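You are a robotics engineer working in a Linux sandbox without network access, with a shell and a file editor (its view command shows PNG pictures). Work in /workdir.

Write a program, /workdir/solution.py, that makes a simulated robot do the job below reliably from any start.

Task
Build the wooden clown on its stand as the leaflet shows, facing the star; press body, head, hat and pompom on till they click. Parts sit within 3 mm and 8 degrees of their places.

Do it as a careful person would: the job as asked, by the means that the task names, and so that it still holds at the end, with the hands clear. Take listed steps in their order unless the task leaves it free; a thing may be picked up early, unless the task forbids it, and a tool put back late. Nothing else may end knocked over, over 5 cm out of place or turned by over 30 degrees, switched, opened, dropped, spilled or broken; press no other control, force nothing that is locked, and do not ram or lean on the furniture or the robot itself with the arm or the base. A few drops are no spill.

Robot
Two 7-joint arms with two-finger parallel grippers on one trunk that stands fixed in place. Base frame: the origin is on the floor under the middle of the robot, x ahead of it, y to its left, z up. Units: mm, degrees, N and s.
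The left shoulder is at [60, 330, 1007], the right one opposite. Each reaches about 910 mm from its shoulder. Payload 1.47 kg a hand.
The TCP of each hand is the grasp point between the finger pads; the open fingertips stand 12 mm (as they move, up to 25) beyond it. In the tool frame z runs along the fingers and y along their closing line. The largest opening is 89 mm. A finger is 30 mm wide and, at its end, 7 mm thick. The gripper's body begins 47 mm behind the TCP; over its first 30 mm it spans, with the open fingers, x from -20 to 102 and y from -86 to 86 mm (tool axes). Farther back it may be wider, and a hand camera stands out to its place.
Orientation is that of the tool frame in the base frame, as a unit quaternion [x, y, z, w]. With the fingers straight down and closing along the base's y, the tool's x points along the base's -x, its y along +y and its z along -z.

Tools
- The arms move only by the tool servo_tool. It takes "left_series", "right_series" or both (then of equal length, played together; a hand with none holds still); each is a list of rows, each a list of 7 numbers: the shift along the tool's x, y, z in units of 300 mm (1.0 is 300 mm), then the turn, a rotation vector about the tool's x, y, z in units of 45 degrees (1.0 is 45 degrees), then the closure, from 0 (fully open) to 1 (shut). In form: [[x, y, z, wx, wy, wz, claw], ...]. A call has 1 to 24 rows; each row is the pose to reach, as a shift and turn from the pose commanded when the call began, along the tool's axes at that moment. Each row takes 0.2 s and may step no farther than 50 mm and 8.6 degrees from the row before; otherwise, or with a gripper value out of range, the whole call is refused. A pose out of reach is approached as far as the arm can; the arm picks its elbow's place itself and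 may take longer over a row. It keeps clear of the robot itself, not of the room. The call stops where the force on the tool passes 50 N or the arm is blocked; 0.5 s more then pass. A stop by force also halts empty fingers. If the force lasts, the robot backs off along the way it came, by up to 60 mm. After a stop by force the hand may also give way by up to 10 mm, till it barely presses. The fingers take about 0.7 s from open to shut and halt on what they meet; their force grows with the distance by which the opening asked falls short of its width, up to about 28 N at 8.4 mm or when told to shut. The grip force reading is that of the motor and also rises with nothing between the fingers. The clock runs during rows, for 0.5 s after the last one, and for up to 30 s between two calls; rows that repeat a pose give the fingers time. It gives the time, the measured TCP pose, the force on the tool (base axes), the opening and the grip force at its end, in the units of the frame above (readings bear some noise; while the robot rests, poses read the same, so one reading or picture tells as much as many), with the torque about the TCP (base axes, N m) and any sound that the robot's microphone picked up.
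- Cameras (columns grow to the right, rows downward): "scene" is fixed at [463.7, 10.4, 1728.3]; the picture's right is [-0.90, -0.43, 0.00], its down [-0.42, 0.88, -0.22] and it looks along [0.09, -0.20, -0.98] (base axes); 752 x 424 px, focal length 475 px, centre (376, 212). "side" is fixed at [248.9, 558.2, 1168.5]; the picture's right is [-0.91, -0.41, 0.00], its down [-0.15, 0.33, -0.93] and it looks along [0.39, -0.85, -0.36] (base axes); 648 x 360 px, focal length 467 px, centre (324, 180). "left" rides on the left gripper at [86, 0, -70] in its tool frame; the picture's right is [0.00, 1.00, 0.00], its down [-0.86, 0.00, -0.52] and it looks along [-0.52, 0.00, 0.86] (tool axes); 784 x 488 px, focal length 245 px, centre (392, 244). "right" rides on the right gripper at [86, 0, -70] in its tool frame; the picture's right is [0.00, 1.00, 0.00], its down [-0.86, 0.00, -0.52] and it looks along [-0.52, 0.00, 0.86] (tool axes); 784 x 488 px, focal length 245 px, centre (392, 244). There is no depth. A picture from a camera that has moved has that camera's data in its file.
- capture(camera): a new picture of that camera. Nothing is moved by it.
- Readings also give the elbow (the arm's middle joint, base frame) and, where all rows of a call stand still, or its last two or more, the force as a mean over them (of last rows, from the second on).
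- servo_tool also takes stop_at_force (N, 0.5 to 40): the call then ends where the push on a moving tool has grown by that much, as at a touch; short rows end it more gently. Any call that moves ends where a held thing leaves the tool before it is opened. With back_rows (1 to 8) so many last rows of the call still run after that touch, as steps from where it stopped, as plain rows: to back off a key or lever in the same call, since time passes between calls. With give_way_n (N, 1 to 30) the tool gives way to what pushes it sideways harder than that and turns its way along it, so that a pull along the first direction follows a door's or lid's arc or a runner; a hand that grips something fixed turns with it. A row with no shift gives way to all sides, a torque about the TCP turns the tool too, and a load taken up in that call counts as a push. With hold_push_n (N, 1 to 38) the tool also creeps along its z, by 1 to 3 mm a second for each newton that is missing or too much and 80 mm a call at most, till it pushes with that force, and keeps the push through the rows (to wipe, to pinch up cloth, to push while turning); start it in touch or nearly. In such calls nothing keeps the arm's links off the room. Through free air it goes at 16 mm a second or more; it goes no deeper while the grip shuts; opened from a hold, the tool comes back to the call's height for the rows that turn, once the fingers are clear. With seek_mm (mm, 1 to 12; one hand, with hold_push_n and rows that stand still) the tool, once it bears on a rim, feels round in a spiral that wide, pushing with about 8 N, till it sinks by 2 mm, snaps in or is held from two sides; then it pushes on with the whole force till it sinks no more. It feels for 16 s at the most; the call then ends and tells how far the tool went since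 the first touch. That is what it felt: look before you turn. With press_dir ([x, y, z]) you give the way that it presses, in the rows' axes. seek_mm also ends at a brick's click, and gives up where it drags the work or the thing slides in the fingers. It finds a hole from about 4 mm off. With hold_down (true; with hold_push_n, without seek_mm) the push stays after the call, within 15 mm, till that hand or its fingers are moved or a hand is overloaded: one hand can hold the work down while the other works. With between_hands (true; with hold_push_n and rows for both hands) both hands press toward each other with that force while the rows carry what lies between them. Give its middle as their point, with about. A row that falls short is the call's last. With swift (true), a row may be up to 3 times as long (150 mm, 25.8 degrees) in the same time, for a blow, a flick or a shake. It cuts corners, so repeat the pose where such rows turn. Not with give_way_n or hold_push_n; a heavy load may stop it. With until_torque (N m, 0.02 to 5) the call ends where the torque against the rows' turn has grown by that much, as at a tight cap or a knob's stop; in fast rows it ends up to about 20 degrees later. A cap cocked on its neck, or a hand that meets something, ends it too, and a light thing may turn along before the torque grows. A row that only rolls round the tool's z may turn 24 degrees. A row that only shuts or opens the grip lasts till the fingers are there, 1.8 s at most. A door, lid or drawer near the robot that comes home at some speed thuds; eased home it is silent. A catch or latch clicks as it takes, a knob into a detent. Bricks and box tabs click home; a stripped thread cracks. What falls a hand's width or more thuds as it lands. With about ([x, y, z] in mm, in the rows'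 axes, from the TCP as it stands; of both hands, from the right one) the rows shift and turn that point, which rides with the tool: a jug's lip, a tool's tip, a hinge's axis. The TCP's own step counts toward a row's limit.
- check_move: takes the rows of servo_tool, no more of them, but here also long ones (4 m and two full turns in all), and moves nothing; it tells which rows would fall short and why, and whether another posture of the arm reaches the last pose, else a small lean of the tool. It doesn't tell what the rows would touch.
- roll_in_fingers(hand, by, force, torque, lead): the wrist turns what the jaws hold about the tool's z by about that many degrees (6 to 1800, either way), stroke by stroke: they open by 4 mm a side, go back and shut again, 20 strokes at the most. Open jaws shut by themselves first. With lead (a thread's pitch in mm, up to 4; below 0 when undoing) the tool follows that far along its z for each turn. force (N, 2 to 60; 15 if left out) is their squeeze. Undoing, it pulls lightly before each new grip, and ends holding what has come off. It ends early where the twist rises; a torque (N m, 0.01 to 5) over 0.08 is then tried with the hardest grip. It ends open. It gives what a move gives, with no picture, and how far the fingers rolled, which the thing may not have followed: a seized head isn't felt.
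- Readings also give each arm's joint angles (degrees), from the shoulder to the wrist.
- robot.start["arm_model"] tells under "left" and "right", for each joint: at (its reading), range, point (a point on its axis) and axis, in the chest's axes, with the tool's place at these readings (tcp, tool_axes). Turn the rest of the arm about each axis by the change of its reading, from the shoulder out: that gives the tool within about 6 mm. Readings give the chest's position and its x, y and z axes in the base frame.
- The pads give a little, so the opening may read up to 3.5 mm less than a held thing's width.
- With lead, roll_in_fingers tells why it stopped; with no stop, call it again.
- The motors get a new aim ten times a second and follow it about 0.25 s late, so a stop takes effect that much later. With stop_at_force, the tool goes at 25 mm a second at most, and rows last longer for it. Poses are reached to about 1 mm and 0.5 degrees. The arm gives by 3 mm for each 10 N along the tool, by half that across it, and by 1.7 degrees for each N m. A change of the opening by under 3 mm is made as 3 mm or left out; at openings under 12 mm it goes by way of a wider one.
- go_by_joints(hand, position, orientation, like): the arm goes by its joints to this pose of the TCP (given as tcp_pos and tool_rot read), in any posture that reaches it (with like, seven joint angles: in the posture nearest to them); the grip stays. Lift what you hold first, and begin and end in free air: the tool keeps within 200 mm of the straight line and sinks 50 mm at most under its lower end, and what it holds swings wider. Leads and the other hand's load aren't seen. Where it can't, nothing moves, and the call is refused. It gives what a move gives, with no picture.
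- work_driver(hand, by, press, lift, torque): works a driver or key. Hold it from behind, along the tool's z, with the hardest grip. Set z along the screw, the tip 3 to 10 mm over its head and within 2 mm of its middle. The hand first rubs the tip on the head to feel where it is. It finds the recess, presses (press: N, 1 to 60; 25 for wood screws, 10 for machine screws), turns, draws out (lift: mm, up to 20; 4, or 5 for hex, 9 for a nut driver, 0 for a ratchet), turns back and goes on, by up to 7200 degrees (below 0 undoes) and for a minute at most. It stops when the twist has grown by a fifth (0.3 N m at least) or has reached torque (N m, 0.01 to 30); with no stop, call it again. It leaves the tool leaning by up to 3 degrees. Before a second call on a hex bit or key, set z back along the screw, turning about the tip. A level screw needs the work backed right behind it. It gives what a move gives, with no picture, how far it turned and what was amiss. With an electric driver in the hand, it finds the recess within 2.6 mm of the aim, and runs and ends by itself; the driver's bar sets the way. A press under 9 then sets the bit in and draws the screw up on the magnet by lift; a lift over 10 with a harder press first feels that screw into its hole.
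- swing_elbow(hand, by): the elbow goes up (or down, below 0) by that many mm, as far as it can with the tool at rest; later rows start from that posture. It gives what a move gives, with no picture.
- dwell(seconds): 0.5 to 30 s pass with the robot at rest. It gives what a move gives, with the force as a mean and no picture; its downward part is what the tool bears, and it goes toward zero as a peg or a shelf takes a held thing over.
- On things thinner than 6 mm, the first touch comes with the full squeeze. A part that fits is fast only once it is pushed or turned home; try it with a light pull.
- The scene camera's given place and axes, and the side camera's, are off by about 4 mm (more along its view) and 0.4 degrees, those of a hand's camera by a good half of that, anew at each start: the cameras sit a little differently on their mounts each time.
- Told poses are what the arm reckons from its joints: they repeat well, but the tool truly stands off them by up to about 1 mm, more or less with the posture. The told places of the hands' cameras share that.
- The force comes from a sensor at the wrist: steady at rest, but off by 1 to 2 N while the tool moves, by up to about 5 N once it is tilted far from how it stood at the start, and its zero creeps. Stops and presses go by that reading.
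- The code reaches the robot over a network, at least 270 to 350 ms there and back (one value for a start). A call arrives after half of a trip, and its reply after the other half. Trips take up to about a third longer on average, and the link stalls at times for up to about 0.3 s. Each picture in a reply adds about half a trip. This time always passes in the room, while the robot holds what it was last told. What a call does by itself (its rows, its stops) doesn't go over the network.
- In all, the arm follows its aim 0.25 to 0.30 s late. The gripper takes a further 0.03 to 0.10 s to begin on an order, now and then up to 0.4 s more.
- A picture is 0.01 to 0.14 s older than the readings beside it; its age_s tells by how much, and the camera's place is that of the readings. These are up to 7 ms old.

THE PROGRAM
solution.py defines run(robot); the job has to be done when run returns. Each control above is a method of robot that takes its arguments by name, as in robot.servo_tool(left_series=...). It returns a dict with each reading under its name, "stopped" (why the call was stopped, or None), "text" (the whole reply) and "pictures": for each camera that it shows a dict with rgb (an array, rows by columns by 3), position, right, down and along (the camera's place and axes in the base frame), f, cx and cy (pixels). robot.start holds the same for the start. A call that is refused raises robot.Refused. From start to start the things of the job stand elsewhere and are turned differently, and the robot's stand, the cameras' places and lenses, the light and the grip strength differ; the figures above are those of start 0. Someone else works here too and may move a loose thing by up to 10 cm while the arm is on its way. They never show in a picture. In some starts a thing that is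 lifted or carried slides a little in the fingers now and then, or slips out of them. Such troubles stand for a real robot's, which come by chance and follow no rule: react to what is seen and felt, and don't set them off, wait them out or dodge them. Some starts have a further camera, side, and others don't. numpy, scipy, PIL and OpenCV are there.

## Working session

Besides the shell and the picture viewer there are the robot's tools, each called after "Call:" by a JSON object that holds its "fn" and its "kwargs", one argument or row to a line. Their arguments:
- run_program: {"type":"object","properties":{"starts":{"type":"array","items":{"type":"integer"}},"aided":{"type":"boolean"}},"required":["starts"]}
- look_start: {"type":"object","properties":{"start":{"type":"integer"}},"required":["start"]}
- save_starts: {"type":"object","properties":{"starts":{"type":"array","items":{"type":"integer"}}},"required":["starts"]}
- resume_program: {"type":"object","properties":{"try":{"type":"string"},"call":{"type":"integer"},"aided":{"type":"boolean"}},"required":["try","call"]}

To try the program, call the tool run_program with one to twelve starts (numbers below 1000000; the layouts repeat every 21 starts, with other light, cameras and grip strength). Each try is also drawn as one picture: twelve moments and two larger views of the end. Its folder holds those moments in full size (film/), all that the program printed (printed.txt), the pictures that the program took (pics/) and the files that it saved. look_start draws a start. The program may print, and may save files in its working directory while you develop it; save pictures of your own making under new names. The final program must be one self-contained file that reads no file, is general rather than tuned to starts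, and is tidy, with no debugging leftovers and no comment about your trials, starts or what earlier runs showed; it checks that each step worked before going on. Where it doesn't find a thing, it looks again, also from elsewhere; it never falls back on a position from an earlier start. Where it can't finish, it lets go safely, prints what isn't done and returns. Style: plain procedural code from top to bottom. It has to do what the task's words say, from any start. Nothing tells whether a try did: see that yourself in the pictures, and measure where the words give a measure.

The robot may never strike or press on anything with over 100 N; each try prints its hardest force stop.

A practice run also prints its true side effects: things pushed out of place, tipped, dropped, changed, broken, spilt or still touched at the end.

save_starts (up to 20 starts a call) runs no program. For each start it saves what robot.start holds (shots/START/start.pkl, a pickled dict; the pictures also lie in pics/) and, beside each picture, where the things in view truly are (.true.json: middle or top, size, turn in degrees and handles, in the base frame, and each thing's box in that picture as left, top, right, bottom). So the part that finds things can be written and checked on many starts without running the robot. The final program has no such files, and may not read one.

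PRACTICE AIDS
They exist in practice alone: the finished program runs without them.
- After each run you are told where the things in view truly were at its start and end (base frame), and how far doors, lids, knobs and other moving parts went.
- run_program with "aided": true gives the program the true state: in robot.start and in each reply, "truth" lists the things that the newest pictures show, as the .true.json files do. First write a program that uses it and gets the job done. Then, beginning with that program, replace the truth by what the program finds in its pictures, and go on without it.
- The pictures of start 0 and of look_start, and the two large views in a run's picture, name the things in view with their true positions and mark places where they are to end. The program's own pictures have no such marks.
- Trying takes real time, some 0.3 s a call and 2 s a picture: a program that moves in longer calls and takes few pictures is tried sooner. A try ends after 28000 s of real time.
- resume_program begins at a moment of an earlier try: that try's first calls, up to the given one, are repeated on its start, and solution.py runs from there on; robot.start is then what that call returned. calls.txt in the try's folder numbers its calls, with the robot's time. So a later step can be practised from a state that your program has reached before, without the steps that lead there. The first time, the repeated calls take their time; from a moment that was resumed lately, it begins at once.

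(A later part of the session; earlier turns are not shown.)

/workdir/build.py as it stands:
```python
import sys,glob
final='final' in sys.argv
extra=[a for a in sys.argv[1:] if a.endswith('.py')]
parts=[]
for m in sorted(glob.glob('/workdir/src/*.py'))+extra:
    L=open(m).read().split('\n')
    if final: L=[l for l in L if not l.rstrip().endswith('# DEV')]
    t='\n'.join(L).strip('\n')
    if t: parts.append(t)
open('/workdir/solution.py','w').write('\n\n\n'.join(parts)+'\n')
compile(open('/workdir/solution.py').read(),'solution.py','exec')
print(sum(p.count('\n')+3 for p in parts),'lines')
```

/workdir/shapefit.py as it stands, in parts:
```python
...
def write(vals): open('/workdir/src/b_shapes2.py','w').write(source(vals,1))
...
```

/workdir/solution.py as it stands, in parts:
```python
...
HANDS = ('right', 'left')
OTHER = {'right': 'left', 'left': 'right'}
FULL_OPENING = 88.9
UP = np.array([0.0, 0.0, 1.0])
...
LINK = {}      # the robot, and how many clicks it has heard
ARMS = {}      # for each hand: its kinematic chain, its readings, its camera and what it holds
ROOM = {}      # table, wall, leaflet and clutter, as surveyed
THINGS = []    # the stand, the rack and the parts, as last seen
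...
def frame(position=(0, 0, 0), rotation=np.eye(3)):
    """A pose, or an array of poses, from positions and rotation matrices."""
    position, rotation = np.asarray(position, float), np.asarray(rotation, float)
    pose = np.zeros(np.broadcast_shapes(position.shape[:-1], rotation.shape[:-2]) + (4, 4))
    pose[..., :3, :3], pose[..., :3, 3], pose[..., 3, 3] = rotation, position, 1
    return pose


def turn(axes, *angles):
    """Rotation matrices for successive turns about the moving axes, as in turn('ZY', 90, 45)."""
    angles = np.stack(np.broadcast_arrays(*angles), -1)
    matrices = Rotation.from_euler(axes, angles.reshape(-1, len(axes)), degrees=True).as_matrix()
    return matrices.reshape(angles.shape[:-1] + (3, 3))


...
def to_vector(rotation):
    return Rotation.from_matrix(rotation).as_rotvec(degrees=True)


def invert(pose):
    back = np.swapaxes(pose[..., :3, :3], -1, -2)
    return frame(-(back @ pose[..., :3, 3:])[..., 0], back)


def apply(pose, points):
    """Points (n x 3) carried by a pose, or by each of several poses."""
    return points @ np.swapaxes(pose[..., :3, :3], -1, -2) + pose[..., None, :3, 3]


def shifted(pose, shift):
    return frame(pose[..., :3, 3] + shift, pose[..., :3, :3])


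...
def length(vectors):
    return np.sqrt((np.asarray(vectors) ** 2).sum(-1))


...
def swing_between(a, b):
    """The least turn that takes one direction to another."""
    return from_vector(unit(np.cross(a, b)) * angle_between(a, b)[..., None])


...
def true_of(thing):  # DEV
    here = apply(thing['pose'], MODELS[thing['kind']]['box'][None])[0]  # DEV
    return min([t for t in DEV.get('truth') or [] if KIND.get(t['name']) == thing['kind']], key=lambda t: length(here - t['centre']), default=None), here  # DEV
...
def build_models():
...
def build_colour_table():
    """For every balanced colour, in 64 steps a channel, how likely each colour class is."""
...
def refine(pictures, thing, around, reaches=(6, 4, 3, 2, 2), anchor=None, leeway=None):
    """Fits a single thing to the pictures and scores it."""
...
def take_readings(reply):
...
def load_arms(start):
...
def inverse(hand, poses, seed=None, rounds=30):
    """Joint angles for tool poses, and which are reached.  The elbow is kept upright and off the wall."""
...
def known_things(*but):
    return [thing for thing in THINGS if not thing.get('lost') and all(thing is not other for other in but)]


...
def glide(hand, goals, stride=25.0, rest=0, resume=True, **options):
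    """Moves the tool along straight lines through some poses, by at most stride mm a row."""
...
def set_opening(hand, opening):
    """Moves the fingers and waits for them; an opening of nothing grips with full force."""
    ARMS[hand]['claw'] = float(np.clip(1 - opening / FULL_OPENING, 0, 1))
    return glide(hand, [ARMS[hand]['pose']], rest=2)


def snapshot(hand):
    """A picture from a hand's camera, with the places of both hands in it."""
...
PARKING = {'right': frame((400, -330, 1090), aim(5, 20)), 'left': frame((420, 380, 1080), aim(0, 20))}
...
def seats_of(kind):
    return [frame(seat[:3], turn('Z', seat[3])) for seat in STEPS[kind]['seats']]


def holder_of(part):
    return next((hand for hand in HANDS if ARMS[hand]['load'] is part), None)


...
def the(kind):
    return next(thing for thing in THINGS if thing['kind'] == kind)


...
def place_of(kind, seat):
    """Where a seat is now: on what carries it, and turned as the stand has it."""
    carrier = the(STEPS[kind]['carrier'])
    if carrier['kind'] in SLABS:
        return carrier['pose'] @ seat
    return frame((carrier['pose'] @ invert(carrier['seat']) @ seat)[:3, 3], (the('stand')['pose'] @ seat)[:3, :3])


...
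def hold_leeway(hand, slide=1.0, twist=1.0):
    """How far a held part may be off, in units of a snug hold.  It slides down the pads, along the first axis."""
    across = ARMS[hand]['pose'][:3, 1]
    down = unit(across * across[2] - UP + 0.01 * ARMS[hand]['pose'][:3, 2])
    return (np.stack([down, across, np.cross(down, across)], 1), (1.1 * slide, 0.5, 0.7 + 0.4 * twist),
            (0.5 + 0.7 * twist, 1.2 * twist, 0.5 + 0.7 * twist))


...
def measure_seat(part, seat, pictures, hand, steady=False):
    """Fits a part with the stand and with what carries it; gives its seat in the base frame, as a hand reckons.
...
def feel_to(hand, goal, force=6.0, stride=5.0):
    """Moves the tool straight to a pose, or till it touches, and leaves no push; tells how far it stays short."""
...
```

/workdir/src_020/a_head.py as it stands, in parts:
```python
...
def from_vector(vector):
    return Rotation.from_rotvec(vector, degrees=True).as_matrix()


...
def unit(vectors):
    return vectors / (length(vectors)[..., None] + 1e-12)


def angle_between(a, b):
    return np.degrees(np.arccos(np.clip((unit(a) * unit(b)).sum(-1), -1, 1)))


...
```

```bash
cd /workdir && cat > mkexp.py <<'EOF'
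"""mkexp.py body.py run:pic ... : builds solution.py = src + embedded states + body (which defines experiment())"""
import sys,pickle,base64,zlib,subprocess
states=[]
for a in sys.argv[2:]:
    run,p=a.split(':'); s=pickle.load(open(f'/workdir/runs/{run}/p{int(p):03d}.pkl','rb'))
    def plain(x):
        import numpy as np
        if isinstance(x,np.ndarray): return ('nd',x.tolist())
        if isinstance(x,dict): return {k:plain(v) for k,v in x.items()}
        if isinstance(x,(list,tuple)): return [plain(v) for v in x]
        if isinstance(x,np.generic): return x.item()
        return x
    st=pickle.load(open('/workdir/shots/%d/start.pkl'%(int(run.split('start')[1])%21%20),'rb'))
    s['start']={k:v for k,v in st.items() if k in('arm_model','chest position')}
    states.append(plain(s))
blob=base64.b64encode(zlib.compress(pickle.dumps(states,2))).decode()
open('/tmp/exp_tail.py','w').write('''
import base64, zlib
def unplain(x):
    if isinstance(x, tuple): return np.array(x[1])
    if isinstance(x, dict): return {k: unplain(v) for k, v in x.items()}
    if isinstance(x, list): return [unplain(v) for v in x]
    return x
STATES = unplain(pickle.loads(zlib.decompress(base64.b64decode(%r))))
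def run(robot):
    LINK['robot'] = robot
    build_models(); build_colour_table()
    now = robot.dwell(seconds=0.5)
    s = min(STATES, key=lambda s: abs(s['time'] - now['time']))
    load_arms(dict(now, **{'arm_model': robot.start.get('arm_model') or s['start']['arm_model'], 'chest position': now.get('chest position', s['start']['chest position'])}))
    ROOM.update(s['room'], clutter=np.zeros((0, 3))); THINGS[:] = s['things']
    for h in HANDS:
        ARMS[h].update({k: v for k, v in s['arms'][h].items() if v is not None and k in ('mount', 'table', 'grip')})
        ARMS[h].update(parked=inverse(h, PARKING[h])[0][0], load=None if s['loads'][h] is None else THINGS[s['loads'][h]], width=ARMS[h]['opening'], since=0, settled=ARMS[h].get('grip'))
        ARMS[h]['claw'] = 1.0 if ARMS[h]['load'] else 1 - ARMS[h]['opening'] / FULL_OPENING
        ARMS[h]['claw'] = float(np.clip(ARMS[h]['claw'], 0, 1))
    experiment()
'''%blob+open(sys.argv[1]).read())
subprocess.run(['./py','build.py','/tmp/exp_tail.py'])
EOF
cat > x1.py <<'EOF'
def true_lean(hand):
    snapshot(OTHER[hand])
    t, s = true_of(the('balloon'))[0], true_of(the('stand'))[0]
    d = (np.array(t['centre']) - s['centre']) * [1, 1, 0] - turn('Z', s['yaw']) @ [42, 28, 0]
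    c = ARMS[hand]['pose'][:3, 1]
    return 'tilt %d c %.1f p %.1f' % (t['tilt'], d @ c, d @ np.cross(c, UP))

def upright(hand, part, seat, lift):
    arm = ARMS[hand]
    for _ in range(3):
        pictures = [snapshot(h) for h in HANDS]
        refine(pictures, part, known_things(part), (8, 6, 4, 3, 2), hand, hold_leeway(hand, 3, 6))
        arm['grip'] = arm['settled'] = invert(arm['pose']) @ part['pose']
        place = measure_seat(part, seat, pictures, hand, True)
        pivot = apply(part['pose'], 6 * UP[None])[0]
        lean = swing_between(part['pose'][:3, 2], UP)
        if length(to_vector(lean)) < 0.5:
            break
        glide(hand, [frame(pivot, lean) @ shifted(arm['pose'], -pivot)], rest=1)
    return length(to_vector(lean))

def experiment():
    part = the('balloon'); hand = holder_of(part); arm = ARMS[hand]; seat = seats_of('balloon')[0]
    home = arm['pose']
    for n in range(12):
        variant = ('plain', 'hover', 'press')[n % 3]
        lean = upright(hand, part, seat, 0)
        if variant == 'hover':
            glide(hand, [shifted(arm['pose'], 1.5 * UP)], rest=1)
        if variant == 'press':
            feel_to(hand, shifted(arm['pose'], -2 * UP), 5)
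        force = take_readings(LINK['robot'].dwell(seconds=1)) and arm['force']
        before = true_lean(hand)
        arm['load'] = None
        set_opening(hand, 13)
        take_readings(LINK['robot'].dwell(seconds=1))
        print(variant, 'est %.1f' % lean, before, 'F', (force - arm['force']) @ np.c_[arm['pose'][:3, 1], np.cross(arm['pose'][:3, 1], UP), UP], '->', true_lean(hand))
        set_opening(hand, 20)
        glide(hand, [home])
        set_opening(hand, 0)
        part['pose'] = place_of('balloon', seat)
        arm.update(load=part, grip=invert(arm['pose']) @ part['pose'])
EOF
./py mkexp.py x1.py 020_start44:260 020_start59:231 020_start35:231
```

```text
2950 lines
```

Call:
{"fn": "resume_program", "kwargs": {
  "try": "020_start44",
  "call": 1067,
  "aided": true
}}

```text
start 44: the program ran to its end; ended at 2053 s after 163 calls; force stops 0; side effects: clown balloon is still touched; picture: runs/021_start44/film.png
truly, at the start (base frame, mm): doll stand middle [680.0, -122.0, 777.0], turned -96.0 degrees; clown shoe middle [568.0, 151.0, 747.0], turned 13.0 degrees; ankle frill middle [528.0, -79.0, 744.0], turned 133.0 degrees; striped leg bead middle [815.0, 58.0, 752.0], turned -47.0 degrees; clown arm middle [615.0, -28.0, 750.0], turned 7.0 degrees; clown shoe middle [545.0, -156.0, 747.0], turned -36.0 degrees; ankle frill middle [582.0, -44.0, 744.0], turned 42.0 degrees; striped leg bead middle [682.0, -5.0, 752.0], turned -60.0 degrees; clown arm middle [726.0, -37.0, 750.0], turned -46.0 degrees; neck ruff middle [578.0, -306.0, 744.0], turned -85.0 degrees; yarn hair ring middle [585.0, -232.0, 744.0], turned -106.0 degrees; wooden balloon middle [725.0, 67.0, 801.0], turned -90.0 degrees; clown body middle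 [758.0, -255.0, 759.0], turned 90.0 degrees; clown head middle [713.0, -326.0, 756.0], turned 66.0 degrees; clown hat middle [548.0, -388.0, 756.0], turned 32.0 degrees; pompom middle [648.0, 124.0, 748.0], turned 103.0 degrees
truly, at the end (base frame, mm): doll stand middle [678.0, -124.0, 777.0], turned -97.0 degrees; clown shoe middle [669.0, -108.0, 760.0], turned -97.0 degrees; ankle frill middle [676.0, -138.0, 771.0], turned 104.0 degrees; striped leg bead middle [679.0, -109.0, 787.0], turned -176.0 degrees; clown arm middle [682.0, -87.0, 840.0], turned 84.0 degrees; clown shoe middle [666.0, -138.0, 760.0], turned -97.0 degrees; ankle frill middle [680.0, -108.0, 771.0], turned -46.0 degrees; striped leg bead middle [676.0, -139.0, 787.0], turned 34.0 degrees; clown arm middle [675.0, -161.0, 840.0], turned -92.0 degrees; neck ruff middle [678.0, -124.0, 857.0], turned 54.0 degrees; yarn hair ring middle [678.0, -124.0, 905.0], turned -90.0 degrees; wooden balloon middle [702.0, -166.0, 800.0], turned 177.0 degrees; clown body middle [678.0, -124.0, 837.0], turned -97.0 degrees; clown head middle [675.0, -124.0, 891.0], turned -99.0 degrees; clown hat middle [678.0, -124.0, 926.0], turned 180.0 degrees; pompom middle [678.0, -124.0, 943.0], turned 55.0 degrees
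plain est 0.0 tilt 0 c 0.3 p -0.2 F [-0.1 -0.3  2.5] -> tilt 5 c -2.7 p 3.1
hover est 0.2 tilt 0 c 0.3 p -0.2 F [ 0.2 -0.1 -0.3] -> tilt 4 c 3.4 p -0.4
press est 0.1 tilt 0 c 0.3 p -0.2 F [-0.4  0.4  2.4] -> tilt 4 c -0.5 p 3.3
plain est 0.3 tilt 0 c 0.3 p -0.2 F [-0.1 -0.1 -0.1] -> tilt 5 c 1.0 p -3.7
hover est 0.1 tilt 1 c -0.7 p 0.2 F [-0.   0.2  0. ] -> tilt 4 c 0.4 p 2.9
press est 0.0 tilt 0 c 0.3 p -0.2 F [-0.1  0.1  0.2] -> tilt 4 c 0.1 p -3.4
plain est 0.3 tilt 0 c -0.1 p -1.1 F [ 0.1 -0.2 -0.1] -> tilt 4 c 0.1 p -3.4
hover est 0.2 tilt 0 c -0.7 p 0.2 F [0.  0.1 0. ] -> tilt 4 c 0.1 p -3.4
press est 0.3 tilt 0 c 0.3 p -0.2 F [ 0.1 -0.   0.1] -> tilt 4 c 0.1 p -3.4
plain est 0.4 tilt 1 c 0.3 p -0.2 F [0. 0. 0.] -> tilt 4 c 2.7 p -2.2
hover est 0.2 tilt 0 c 0.3 p -0.2 F [-0.   0.2  0.2] -> tilt 5 c 2.3 p -3.2
press est 0.2 tilt 0 c 0.3 p -0.2 F [ 0.  -0.1  2.6] -> tilt 4 c 1.0 p -3.7
```

```bash
cd /workdir && cat > x1.py <<'EOF'
def true_lean(hand, way):
    snapshot(OTHER[hand])
    t, s = true_of(the('balloon'))[0], true_of(the('stand'))[0]
    d = (np.array(t['centre']) - s['centre']) * [1, 1, 0] - turn('Z', s['yaw']) @ [42, 28, 0]
    return 'tilt %d along %.1f across %.1f' % (t['tilt'], d @ way, d @ np.cross(way, UP))

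def upright(hand, part, seat, axis):
    arm = ARMS[hand]
    for _ in range(3):
        pictures = [snapshot(h) for h in HANDS]
        refine(pictures, part, known_things(part), (8, 6, 4, 3, 2), hand, hold_leeway(hand, 3, 6))
        arm['grip'] = arm['settled'] = invert(arm['pose']) @ part['pose']
        place = measure_seat(part, seat, pictures, hand, True)
        pivot = apply(part['pose'], 6 * UP[None])[0]
        lean = swing_between(part['pose'][:3, 2], axis)
        if length(to_vector(lean)) < 0.4:
            break
        glide(hand, [frame(pivot, lean) @ shifted(arm['pose'], -pivot)], rest=1)
    return length(to_vector(lean))

def experiment():
    part = the('balloon'); hand = holder_of(part); arm = ARMS[hand]; seat = seats_of('balloon')[0]
    home = arm['pose']
    for n in range(12):
        way = the('stand')['pose'][:3, :3] @ unit(np.array([(1, 1, 0), (-1, 1, 0)][n % 2], float))
        push = (0.4, 0.8, 1.2)[n // 2 % 3]
        lean = upright(hand, part, seat, UP + way * np.radians(1.2))
        glide(hand, [shifted(arm['pose'], 1 * UP)], rest=3)
        free = arm['force']; trace = []
        for _ in range(6):
            glide(hand, [shifted(arm['pose'], 0.5 * way)], rest=3)
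            trace.append(round(float((free - arm['force']) @ way), 1))
            if trace[-1] > push: break
        glide(hand, [shifted(arm['pose'], -1 * UP)], rest=3)
        force = arm['force']
        before = true_lean(hand, way)
        arm['load'] = None
        set_opening(hand, 13)
        take_readings(LINK['robot'].dwell(seconds=1))
        print(n % 2, push, trace, 'est %.1f' % lean, before, 'F', (force - arm['force']) @ np.c_[way, np.cross(way, UP), UP], '->', true_lean(hand, way))
        set_opening(hand, 20)
        glide(hand, [home])
        set_opening(hand, 0)
        part['pose'] = place_of('balloon', seat)
        arm.update(load=part, grip=invert(arm['pose']) @ part['pose'])
EOF
./py mkexp.py x1.py 020_start44:260 020_start59:231 020_start35:231
```

```text
2953 lines
```

Call:
{"fn": "resume_program", "kwargs": {
  "try": "020_start44",
  "call": 1067,
  "aided": true
}}

```text
start 44: the program ran to its end; ended at 2137 s after 214 calls; force stops 0; side effects: clown balloon is still touched; picture: runs/022_start44/film.png
truly, at the start (base frame, mm): doll stand middle [680.0, -122.0, 777.0], turned -96.0 degrees; clown shoe middle [568.0, 151.0, 747.0], turned 13.0 degrees; ankle frill middle [528.0, -79.0, 744.0], turned 133.0 degrees; striped leg bead middle [815.0, 58.0, 752.0], turned -47.0 degrees; clown arm middle [615.0, -28.0, 750.0], turned 7.0 degrees; clown shoe middle [545.0, -156.0, 747.0], turned -36.0 degrees; ankle frill middle [582.0, -44.0, 744.0], turned 42.0 degrees; striped leg bead middle [682.0, -5.0, 752.0], turned -60.0 degrees; clown arm middle [726.0, -37.0, 750.0], turned -46.0 degrees; neck ruff middle [578.0, -306.0, 744.0], turned -85.0 degrees; yarn hair ring middle [585.0, -232.0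, 744.0], turned -106.0 degrees; wooden balloon middle [725.0, 67.0, 801.0], turned -90.0 degrees; clown body middle [758.0, -255.0, 759.0], turned 90.0 degrees; clown head middle [713.0, -326.0, 756.0], turned 66.0 degrees; clown hat middle [548.0, -388.0, 756.0], turned 32.0 degrees; pompom middle [648.0, 124.0, 748.0], turned 103.0 degrees
truly, at the end (base frame, mm): doll stand middle [680.0, -121.0, 777.0], turned -95.0 degrees; clown shoe middle [670.0, -105.0, 760.0], turned -93.0 degrees; ankle frill middle [678.0, -135.0, 771.0], turned 108.0 degrees; striped leg bead middle [681.0, -105.0, 787.0], turned -172.0 degrees; clown arm middle [682.0, -83.0, 840.0], turned 86.0 degrees; clown shoe middle [668.0, -135.0, 760.0], turned -94.0 degrees; ankle frill middle [681.0, -105.0, 771.0], turned -41.0 degrees; striped leg bead middle [678.0, -136.0, 787.0], turned 36.0 degrees; clown arm middle [677.0, -158.0, 840.0], turned -94.0 degrees; neck ruff middle [679.0, -120.0, 857.0], turned 54.0 degrees; yarn hair ring middle [680.0, -120.0, 905.0], turned -89.0 degrees; wooden balloon middle [704.0, -162.0, 800.0], turned 164.0 degrees; clown body middle [680.0, -121.0, 837.0], turned -95.0 degrees; clown head middle [677.0, -120.0, 891.0], turned -97.0 degrees; clown hat middle [680.0, -121.0, 926.0], turned -179.0 degrees; pompom middle [680.0, -121.0, 943.0], turned 56.0 degrees
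0 0.4 [1.1] est 0.0 tilt 1 along 1.5 across -0.5 F [-0.8 -0.1  2.5] -> tilt 1 along 1.5 across -0.5
1 0.4 [0.0, 0.5] est 0.2 tilt 1 along 0.9 across -0.2 F [-0.1  0.2 -0.3] -> tilt 5 along 4.5 across 0.1
0 0.8 [0.0, 0.6, 1.0] est 0.1 tilt 1 along 1.5 across -0.5 F [-1.8 -0.3  0.2] -> tilt 4 along 3.6 across -1.4
1 0.8 [1.9] est 0.2 tilt 2 along 2.5 across 0.6 F [-1.  -0.3  2.7] -> tilt 5 along 4.5 across -0.4
0 1.2 [0.0, 0.0, 0.8, 0.8, 0.9, 0.6] est 0.2 tilt 1 along 1.4 across 0.4 F [-1.5 -0.5  0.8] -> tilt 1 along 1.4 across 0.4
1 1.2 [-0.3, 0.5, 0.6, 0.6, 0.8, 0.8] est 0.1 tilt 1 along 1.6 across 0.4 F [-0.6  0.1  0. ] -> tilt 5 along 3.7 across -0.5
0 0.4 [-0.1, 0.9] est 0.3 tilt 1 along 2.3 across 0.1 F [ 0.2 -0.2  0. ] -> tilt 2 along 2.3 across 0.1
1 0.4 [-0.0, 0.5] est 0.2 tilt 2 along 1.6 across 0.4 F [-0.1  0.   0.3] -> tilt 5 along 3.7 across -0.6
0 0.8 [0.1, 1.5] est 0.3 tilt 2 along 2.3 across 0.1 F [-0.1  0.2  2.3] -> tilt 6 along 5.1 across -0.2
1 0.8 [0.1, 0.4, 0.5, 0.3, 1.0] est 0.3 tilt 1 along 2.3 across -0.4 F [-0.4  1.3  0.5] -> tilt 5 along 4.5 across 1.9
0 1.2 [-0.3, -0.3, 1.1, 0.6, 0.6, 0.3] est 0.3 tilt 2 along 1.8 across 0.5 F [-1.8 -0.4  2. ] -> tilt 5 along 4.0 across 0.9
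1 1.2 [0.2, 0.4, 0.3, 0.4, 0.4, 0.5] est 0.3 tilt 2 along 0.6 across -1.1 F [-0.2 -0.1  0.1] -> tilt 4 along 2.6 across -2.1
```

```bash
cd /workdir && cat > x1.py <<'EOF'
def true_lean(hand, way):
    snapshot(OTHER[hand])
    t, s = true_of(the('balloon'))[0], true_of(the('stand'))[0]
    d = (np.array(t['centre']) - s['centre']) * [1, 1, 0] - turn('Z', s['yaw']) @ [42, 28, 0]
    return 'tilt %d along %.1f across %.1f' % (t['tilt'], d @ way, d @ np.cross(way, UP))

def upright(hand, part, seat, axis):
    arm = ARMS[hand]
    for _ in range(3):
        pictures = [snapshot(h) for h in HANDS]
        refine(pictures, part, known_things(part), (8, 6, 4, 3, 2), hand, hold_leeway(hand, 3, 6))
        arm['grip'] = arm['settled'] = invert(arm['pose']) @ part['pose']
        place = measure_seat(part, seat, pictures, hand, True)
        pivot = apply(part['pose'], 6 * UP[None])[0]
        lean = swing_between(part['pose'][:3, 2], axis)
        if length(to_vector(lean)) < 0.4:
            break
        glide(hand, [frame(pivot, lean) @ shifted(arm['pose'], -pivot)], rest=1)
    return length(to_vector(lean))

def experiment():
    part = the('balloon'); hand = holder_of(part); arm = ARMS[hand]; seat = seats_of('balloon')[0]
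    home = arm['pose']
    for n in range(12):
        upright(hand, part, seat, UP)
        start, pivot = arm['pose'], apply(part['pose'], 6 * UP[None])[0]
        across = start[:3, 1] * (-1) ** n
        corners = turn('Z', np.arange(45, 360, 90.0))[:, :, 0] @ the('stand')['pose'][:3, :3].T
        way = corners[(corners @ across).argmax()]
        leaned = lambda angle: frame(pivot, from_vector(angle * np.cross(UP, way))) @ shifted(start, -pivot)
        glide(hand, [leaned(5)], 2)
        arm['load'] = None
        set_opening(hand, 16)
        mid = true_lean(hand, way)
        gap = (arm['opening'] - 4.8) / 2
        over = (1.2, 1.8, 2.4)[n // 2 % 3]
        glide(hand, [shifted(leaned(angle), -gap * across) for angle in (7, *np.linspace(6, -over, 18))], 3, rest=2)
        at = true_lean(hand, way)
        glide(hand, [shifted(leaned(-over), -share * gap * across) for share in (0.9, 0.8, 0.6, 0.3, 0)], rest=2)
        take_readings(LINK['robot'].dwell(seconds=4))
        print(n % 2, over, 'phi %.0f' % angle_between(way, across), mid, '|', at, '->', true_lean(hand, way))
        set_opening(hand, 20)
        glide(hand, [home])
        set_opening(hand, 0)
        part['pose'] = place_of('balloon', seat)
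        arm.update(load=part, grip=invert(arm['pose']) @ part['pose'])
EOF
./py mkexp.py x1.py 020_start44:260 020_start59:231 020_start35:231
```

```text
2954 lines
```

Call:
{"fn": "resume_program", "kwargs": {
  "try": "020_start44",
  "call": 1067,
  "aided": true
}}

```text
start 44: the program ran to its end; ended at 2165 s after 187 calls; force stops 0; side effects: clown balloon is still touched; picture: runs/023_start44/film.png
truly, at the start (base frame, mm): doll stand middle [680.0, -122.0, 777.0], turned -96.0 degrees; clown shoe middle [568.0, 151.0, 747.0], turned 13.0 degrees; ankle frill middle [528.0, -79.0, 744.0], turned 133.0 degrees; striped leg bead middle [815.0, 58.0, 752.0], turned -47.0 degrees; clown arm middle [615.0, -28.0, 750.0], turned 7.0 degrees; clown shoe middle [545.0, -156.0, 747.0], turned -36.0 degrees; ankle frill middle [582.0, -44.0, 744.0], turned 42.0 degrees; striped leg bead middle [682.0, -5.0, 752.0], turned -60.0 degrees; clown arm middle [726.0, -37.0, 750.0], turned -46.0 degrees; neck ruff middle [578.0, -306.0, 744.0], turned -85.0 degrees; yarn hair ring middle [585.0, -232.0, 744.0], turned -106.0 degrees; wooden balloon middle [725.0, 67.0, 801.0], turned -90.0 degrees; clown body middle [758.0, -255.0, 759.0], turned 90.0 degrees; clown head middle [713.0, -326.0, 756.0], turned 66.0 degrees; clown hat middle [548.0, -388.0, 756.0], turned 32.0 degrees; pompom middle [648.0, 124.0, 748.0], turned 103.0 degrees
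truly, at the end (base frame, mm): doll stand middle [678.0, -124.0, 777.0], turned -97.0 degrees; clown shoe middle [669.0, -108.0, 760.0], turned -97.0 degrees; ankle frill middle [676.0, -139.0, 771.0], turned 104.0 degrees; striped leg bead middle [679.0, -109.0, 787.0], turned -176.0 degrees; clown arm middle [682.0, -87.0, 840.0], turned 84.0 degrees; clown shoe middle [666.0, -138.0, 760.0], turned -97.0 degrees; ankle frill middle [680.0, -109.0, 771.0], turned -46.0 degrees; striped leg bead middle [676.0, -139.0, 787.0], turned 34.0 degrees; clown arm middle [675.0, -162.0, 840.0], turned -92.0 degrees; neck ruff middle [678.0, -124.0, 857.0], turned 53.0 degrees; yarn hair ring middle [678.0, -124.0, 905.0], turned -90.0 degrees; wooden balloon middle [701.0, -168.0, 801.0], turned 171.0 degrees; clown body middle [678.0, -124.0, 837.0], turned -96.0 degrees; clown head middle [675.0, -124.0, 891.0], turned -98.0 degrees; clown hat middle [678.0, -124.0, 926.0], turned 180.0 degrees; pompom middle [678.0, -124.0, 943.0], turned 55.0 degrees
0 1.2 phi 30 tilt 5 along 5.1 across -0.2 | tilt 5 along 0.6 across 3.9 -> tilt 5 along 0.6 across 3.9
1 1.2 phi 31 tilt 5 along 4.1 across -0.2 | tilt 4 along -2.8 across 2.1 -> tilt 4 along -2.8 across 2.1
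0 1.8 phi 30 tilt 5 along 5.1 across -0.2 | tilt 5 along 0.8 across 5.3 -> tilt 5 along 0.8 across 5.3
1 1.8 phi 31 tilt 5 along 4.9 across 0.4 | tilt 5 along 0.4 across 4.5 -> tilt 5 along 0.4 across 4.5
0 2.4 phi 30 tilt 5 along 5.1 across -0.2 | tilt 5 along 0.0 across 4.7 -> tilt 5 along 0.0 across 4.7
1 2.4 phi 30 tilt 5 along 4.1 across -0.2 | tilt 5 along -1.0 across 4.7 -> tilt 5 along -1.0 across 4.7
0 1.2 phi 30 tilt 5 along 5.1 across -0.2 | tilt 5 along 0.0 across 4.7 -> tilt 5 along 0.0 across 4.7
1 1.2 phi 30 tilt 5 along 4.1 across -0.2 | tilt 5 along -0.2 across 5.3 -> tilt 5 along -0.2 across 5.3
0 1.8 phi 30 tilt 5 along 5.1 across -0.2 | tilt 4 along 1.2 across 3.1 -> tilt 4 along 1.2 across 3.1
1 1.8 phi 30 tilt 5 along 4.9 across 0.5 | tilt 6 along -0.3 across 5.3 -> tilt 6 along -0.3 across 5.3
0 2.4 phi 30 tilt 6 along 5.1 across -0.2 | tilt 5 along -0.0 across 4.7 -> tilt 5 along -0.0 across 4.7
1 2.4 phi 31 tilt 5 along 4.9 across 0.4 | tilt 4 along -2.0 across 2.7 -> tilt 4 along -2.0 across 2.7
```

```bash
cd /workdir; ls; wc -l src/*.py; cat build.py; cat ed.py; diff -r src src_020 && echo same
```

```text
ba_dev.py
bal.py
bench.py
build.py
calfit.py
crop.py
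crops.py
dev.py
drops.py
e.py
e1.py
e2.py
e3.py
e4.py
e5.py
ed.py
geo.py
groups.py
hard.py
kin.py
lean.py
lg
lib0.py
lib1.py
mkexp.py
mkroom.py
mont.py
pics
pom.py
pom2.py
pom3.py
py
raw.py
rooms
runs
shapefit.py
shapes.tpl
shapevals.pkl
shots
show_truth.py
solution.py
src
src_014
src_015
src_016
src_017
src_018
src_019
src_020
start0
t1.py
tp.py
v.py
when.py
x1.py
x_collect.py
x_survey.py
   112 src/a_head.py
    28 src/a_log.py
    62 src/b_shapes.py
    43 src/b_shapes2.py
    90 src/b_shapes3.py
   300 src/c_vision.py
   265 src/c_vision2.py
   436 src/d_arms.py
   198 src/e_survey.py
   426 src/f_plan.py
   725 src/g_hands.py
   177 src/h_job.py
  2862 total
import sys,glob
final='final' in sys.argv
extra=[a for a in sys.argv[1:] if a.endswith('.py')]
parts=[]
for m in sorted(glob.glob('/workdir/src/*.py'))+extra:
    L=open(m).read().split('\n')
    if final: L=[l for l in L if not l.rstrip().endswith('# DEV')]
    t='\n'.join(L).strip('\n')
    if t: parts.append(t)
open('/workdir/solution.py','w').write('\n\n\n'.join(parts)+'\n')
compile(open('/workdir/solution.py').read(),'solution.py','exec')
print(sum(p.count('\n')+3 for p in parts),'lines')
def sub(f,old,new,n=1):
    p='/workdir/src/'+f+'.py'; s=open(p).read()
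    assert s.count(old)>=1,('missing',f,old[:70])
    assert n==0 or s.count(old)==n,('count',s.count(old),f,old[:70])
    open(p,'w').write(s.replace(old,new))
def func(f,name,new):
    """replace a whole top-level function (new may hold several, or be empty)"""
    import re
    p='/workdir/src/'+f+'.py'; s=open(p).read()
    m=re.search(r'^def %s\(.*?(?=\n\n\n|\Z)'%name,s,re.S|re.M); assert m,name
    new=new.strip('\n')
    s=s[:m.start()]+new+s[m.end():] if new else s[:m.start()]+s[m.end():].lstrip('\n')
    open(p,'w').write(s.rstrip('\n')+'\n')
same
```

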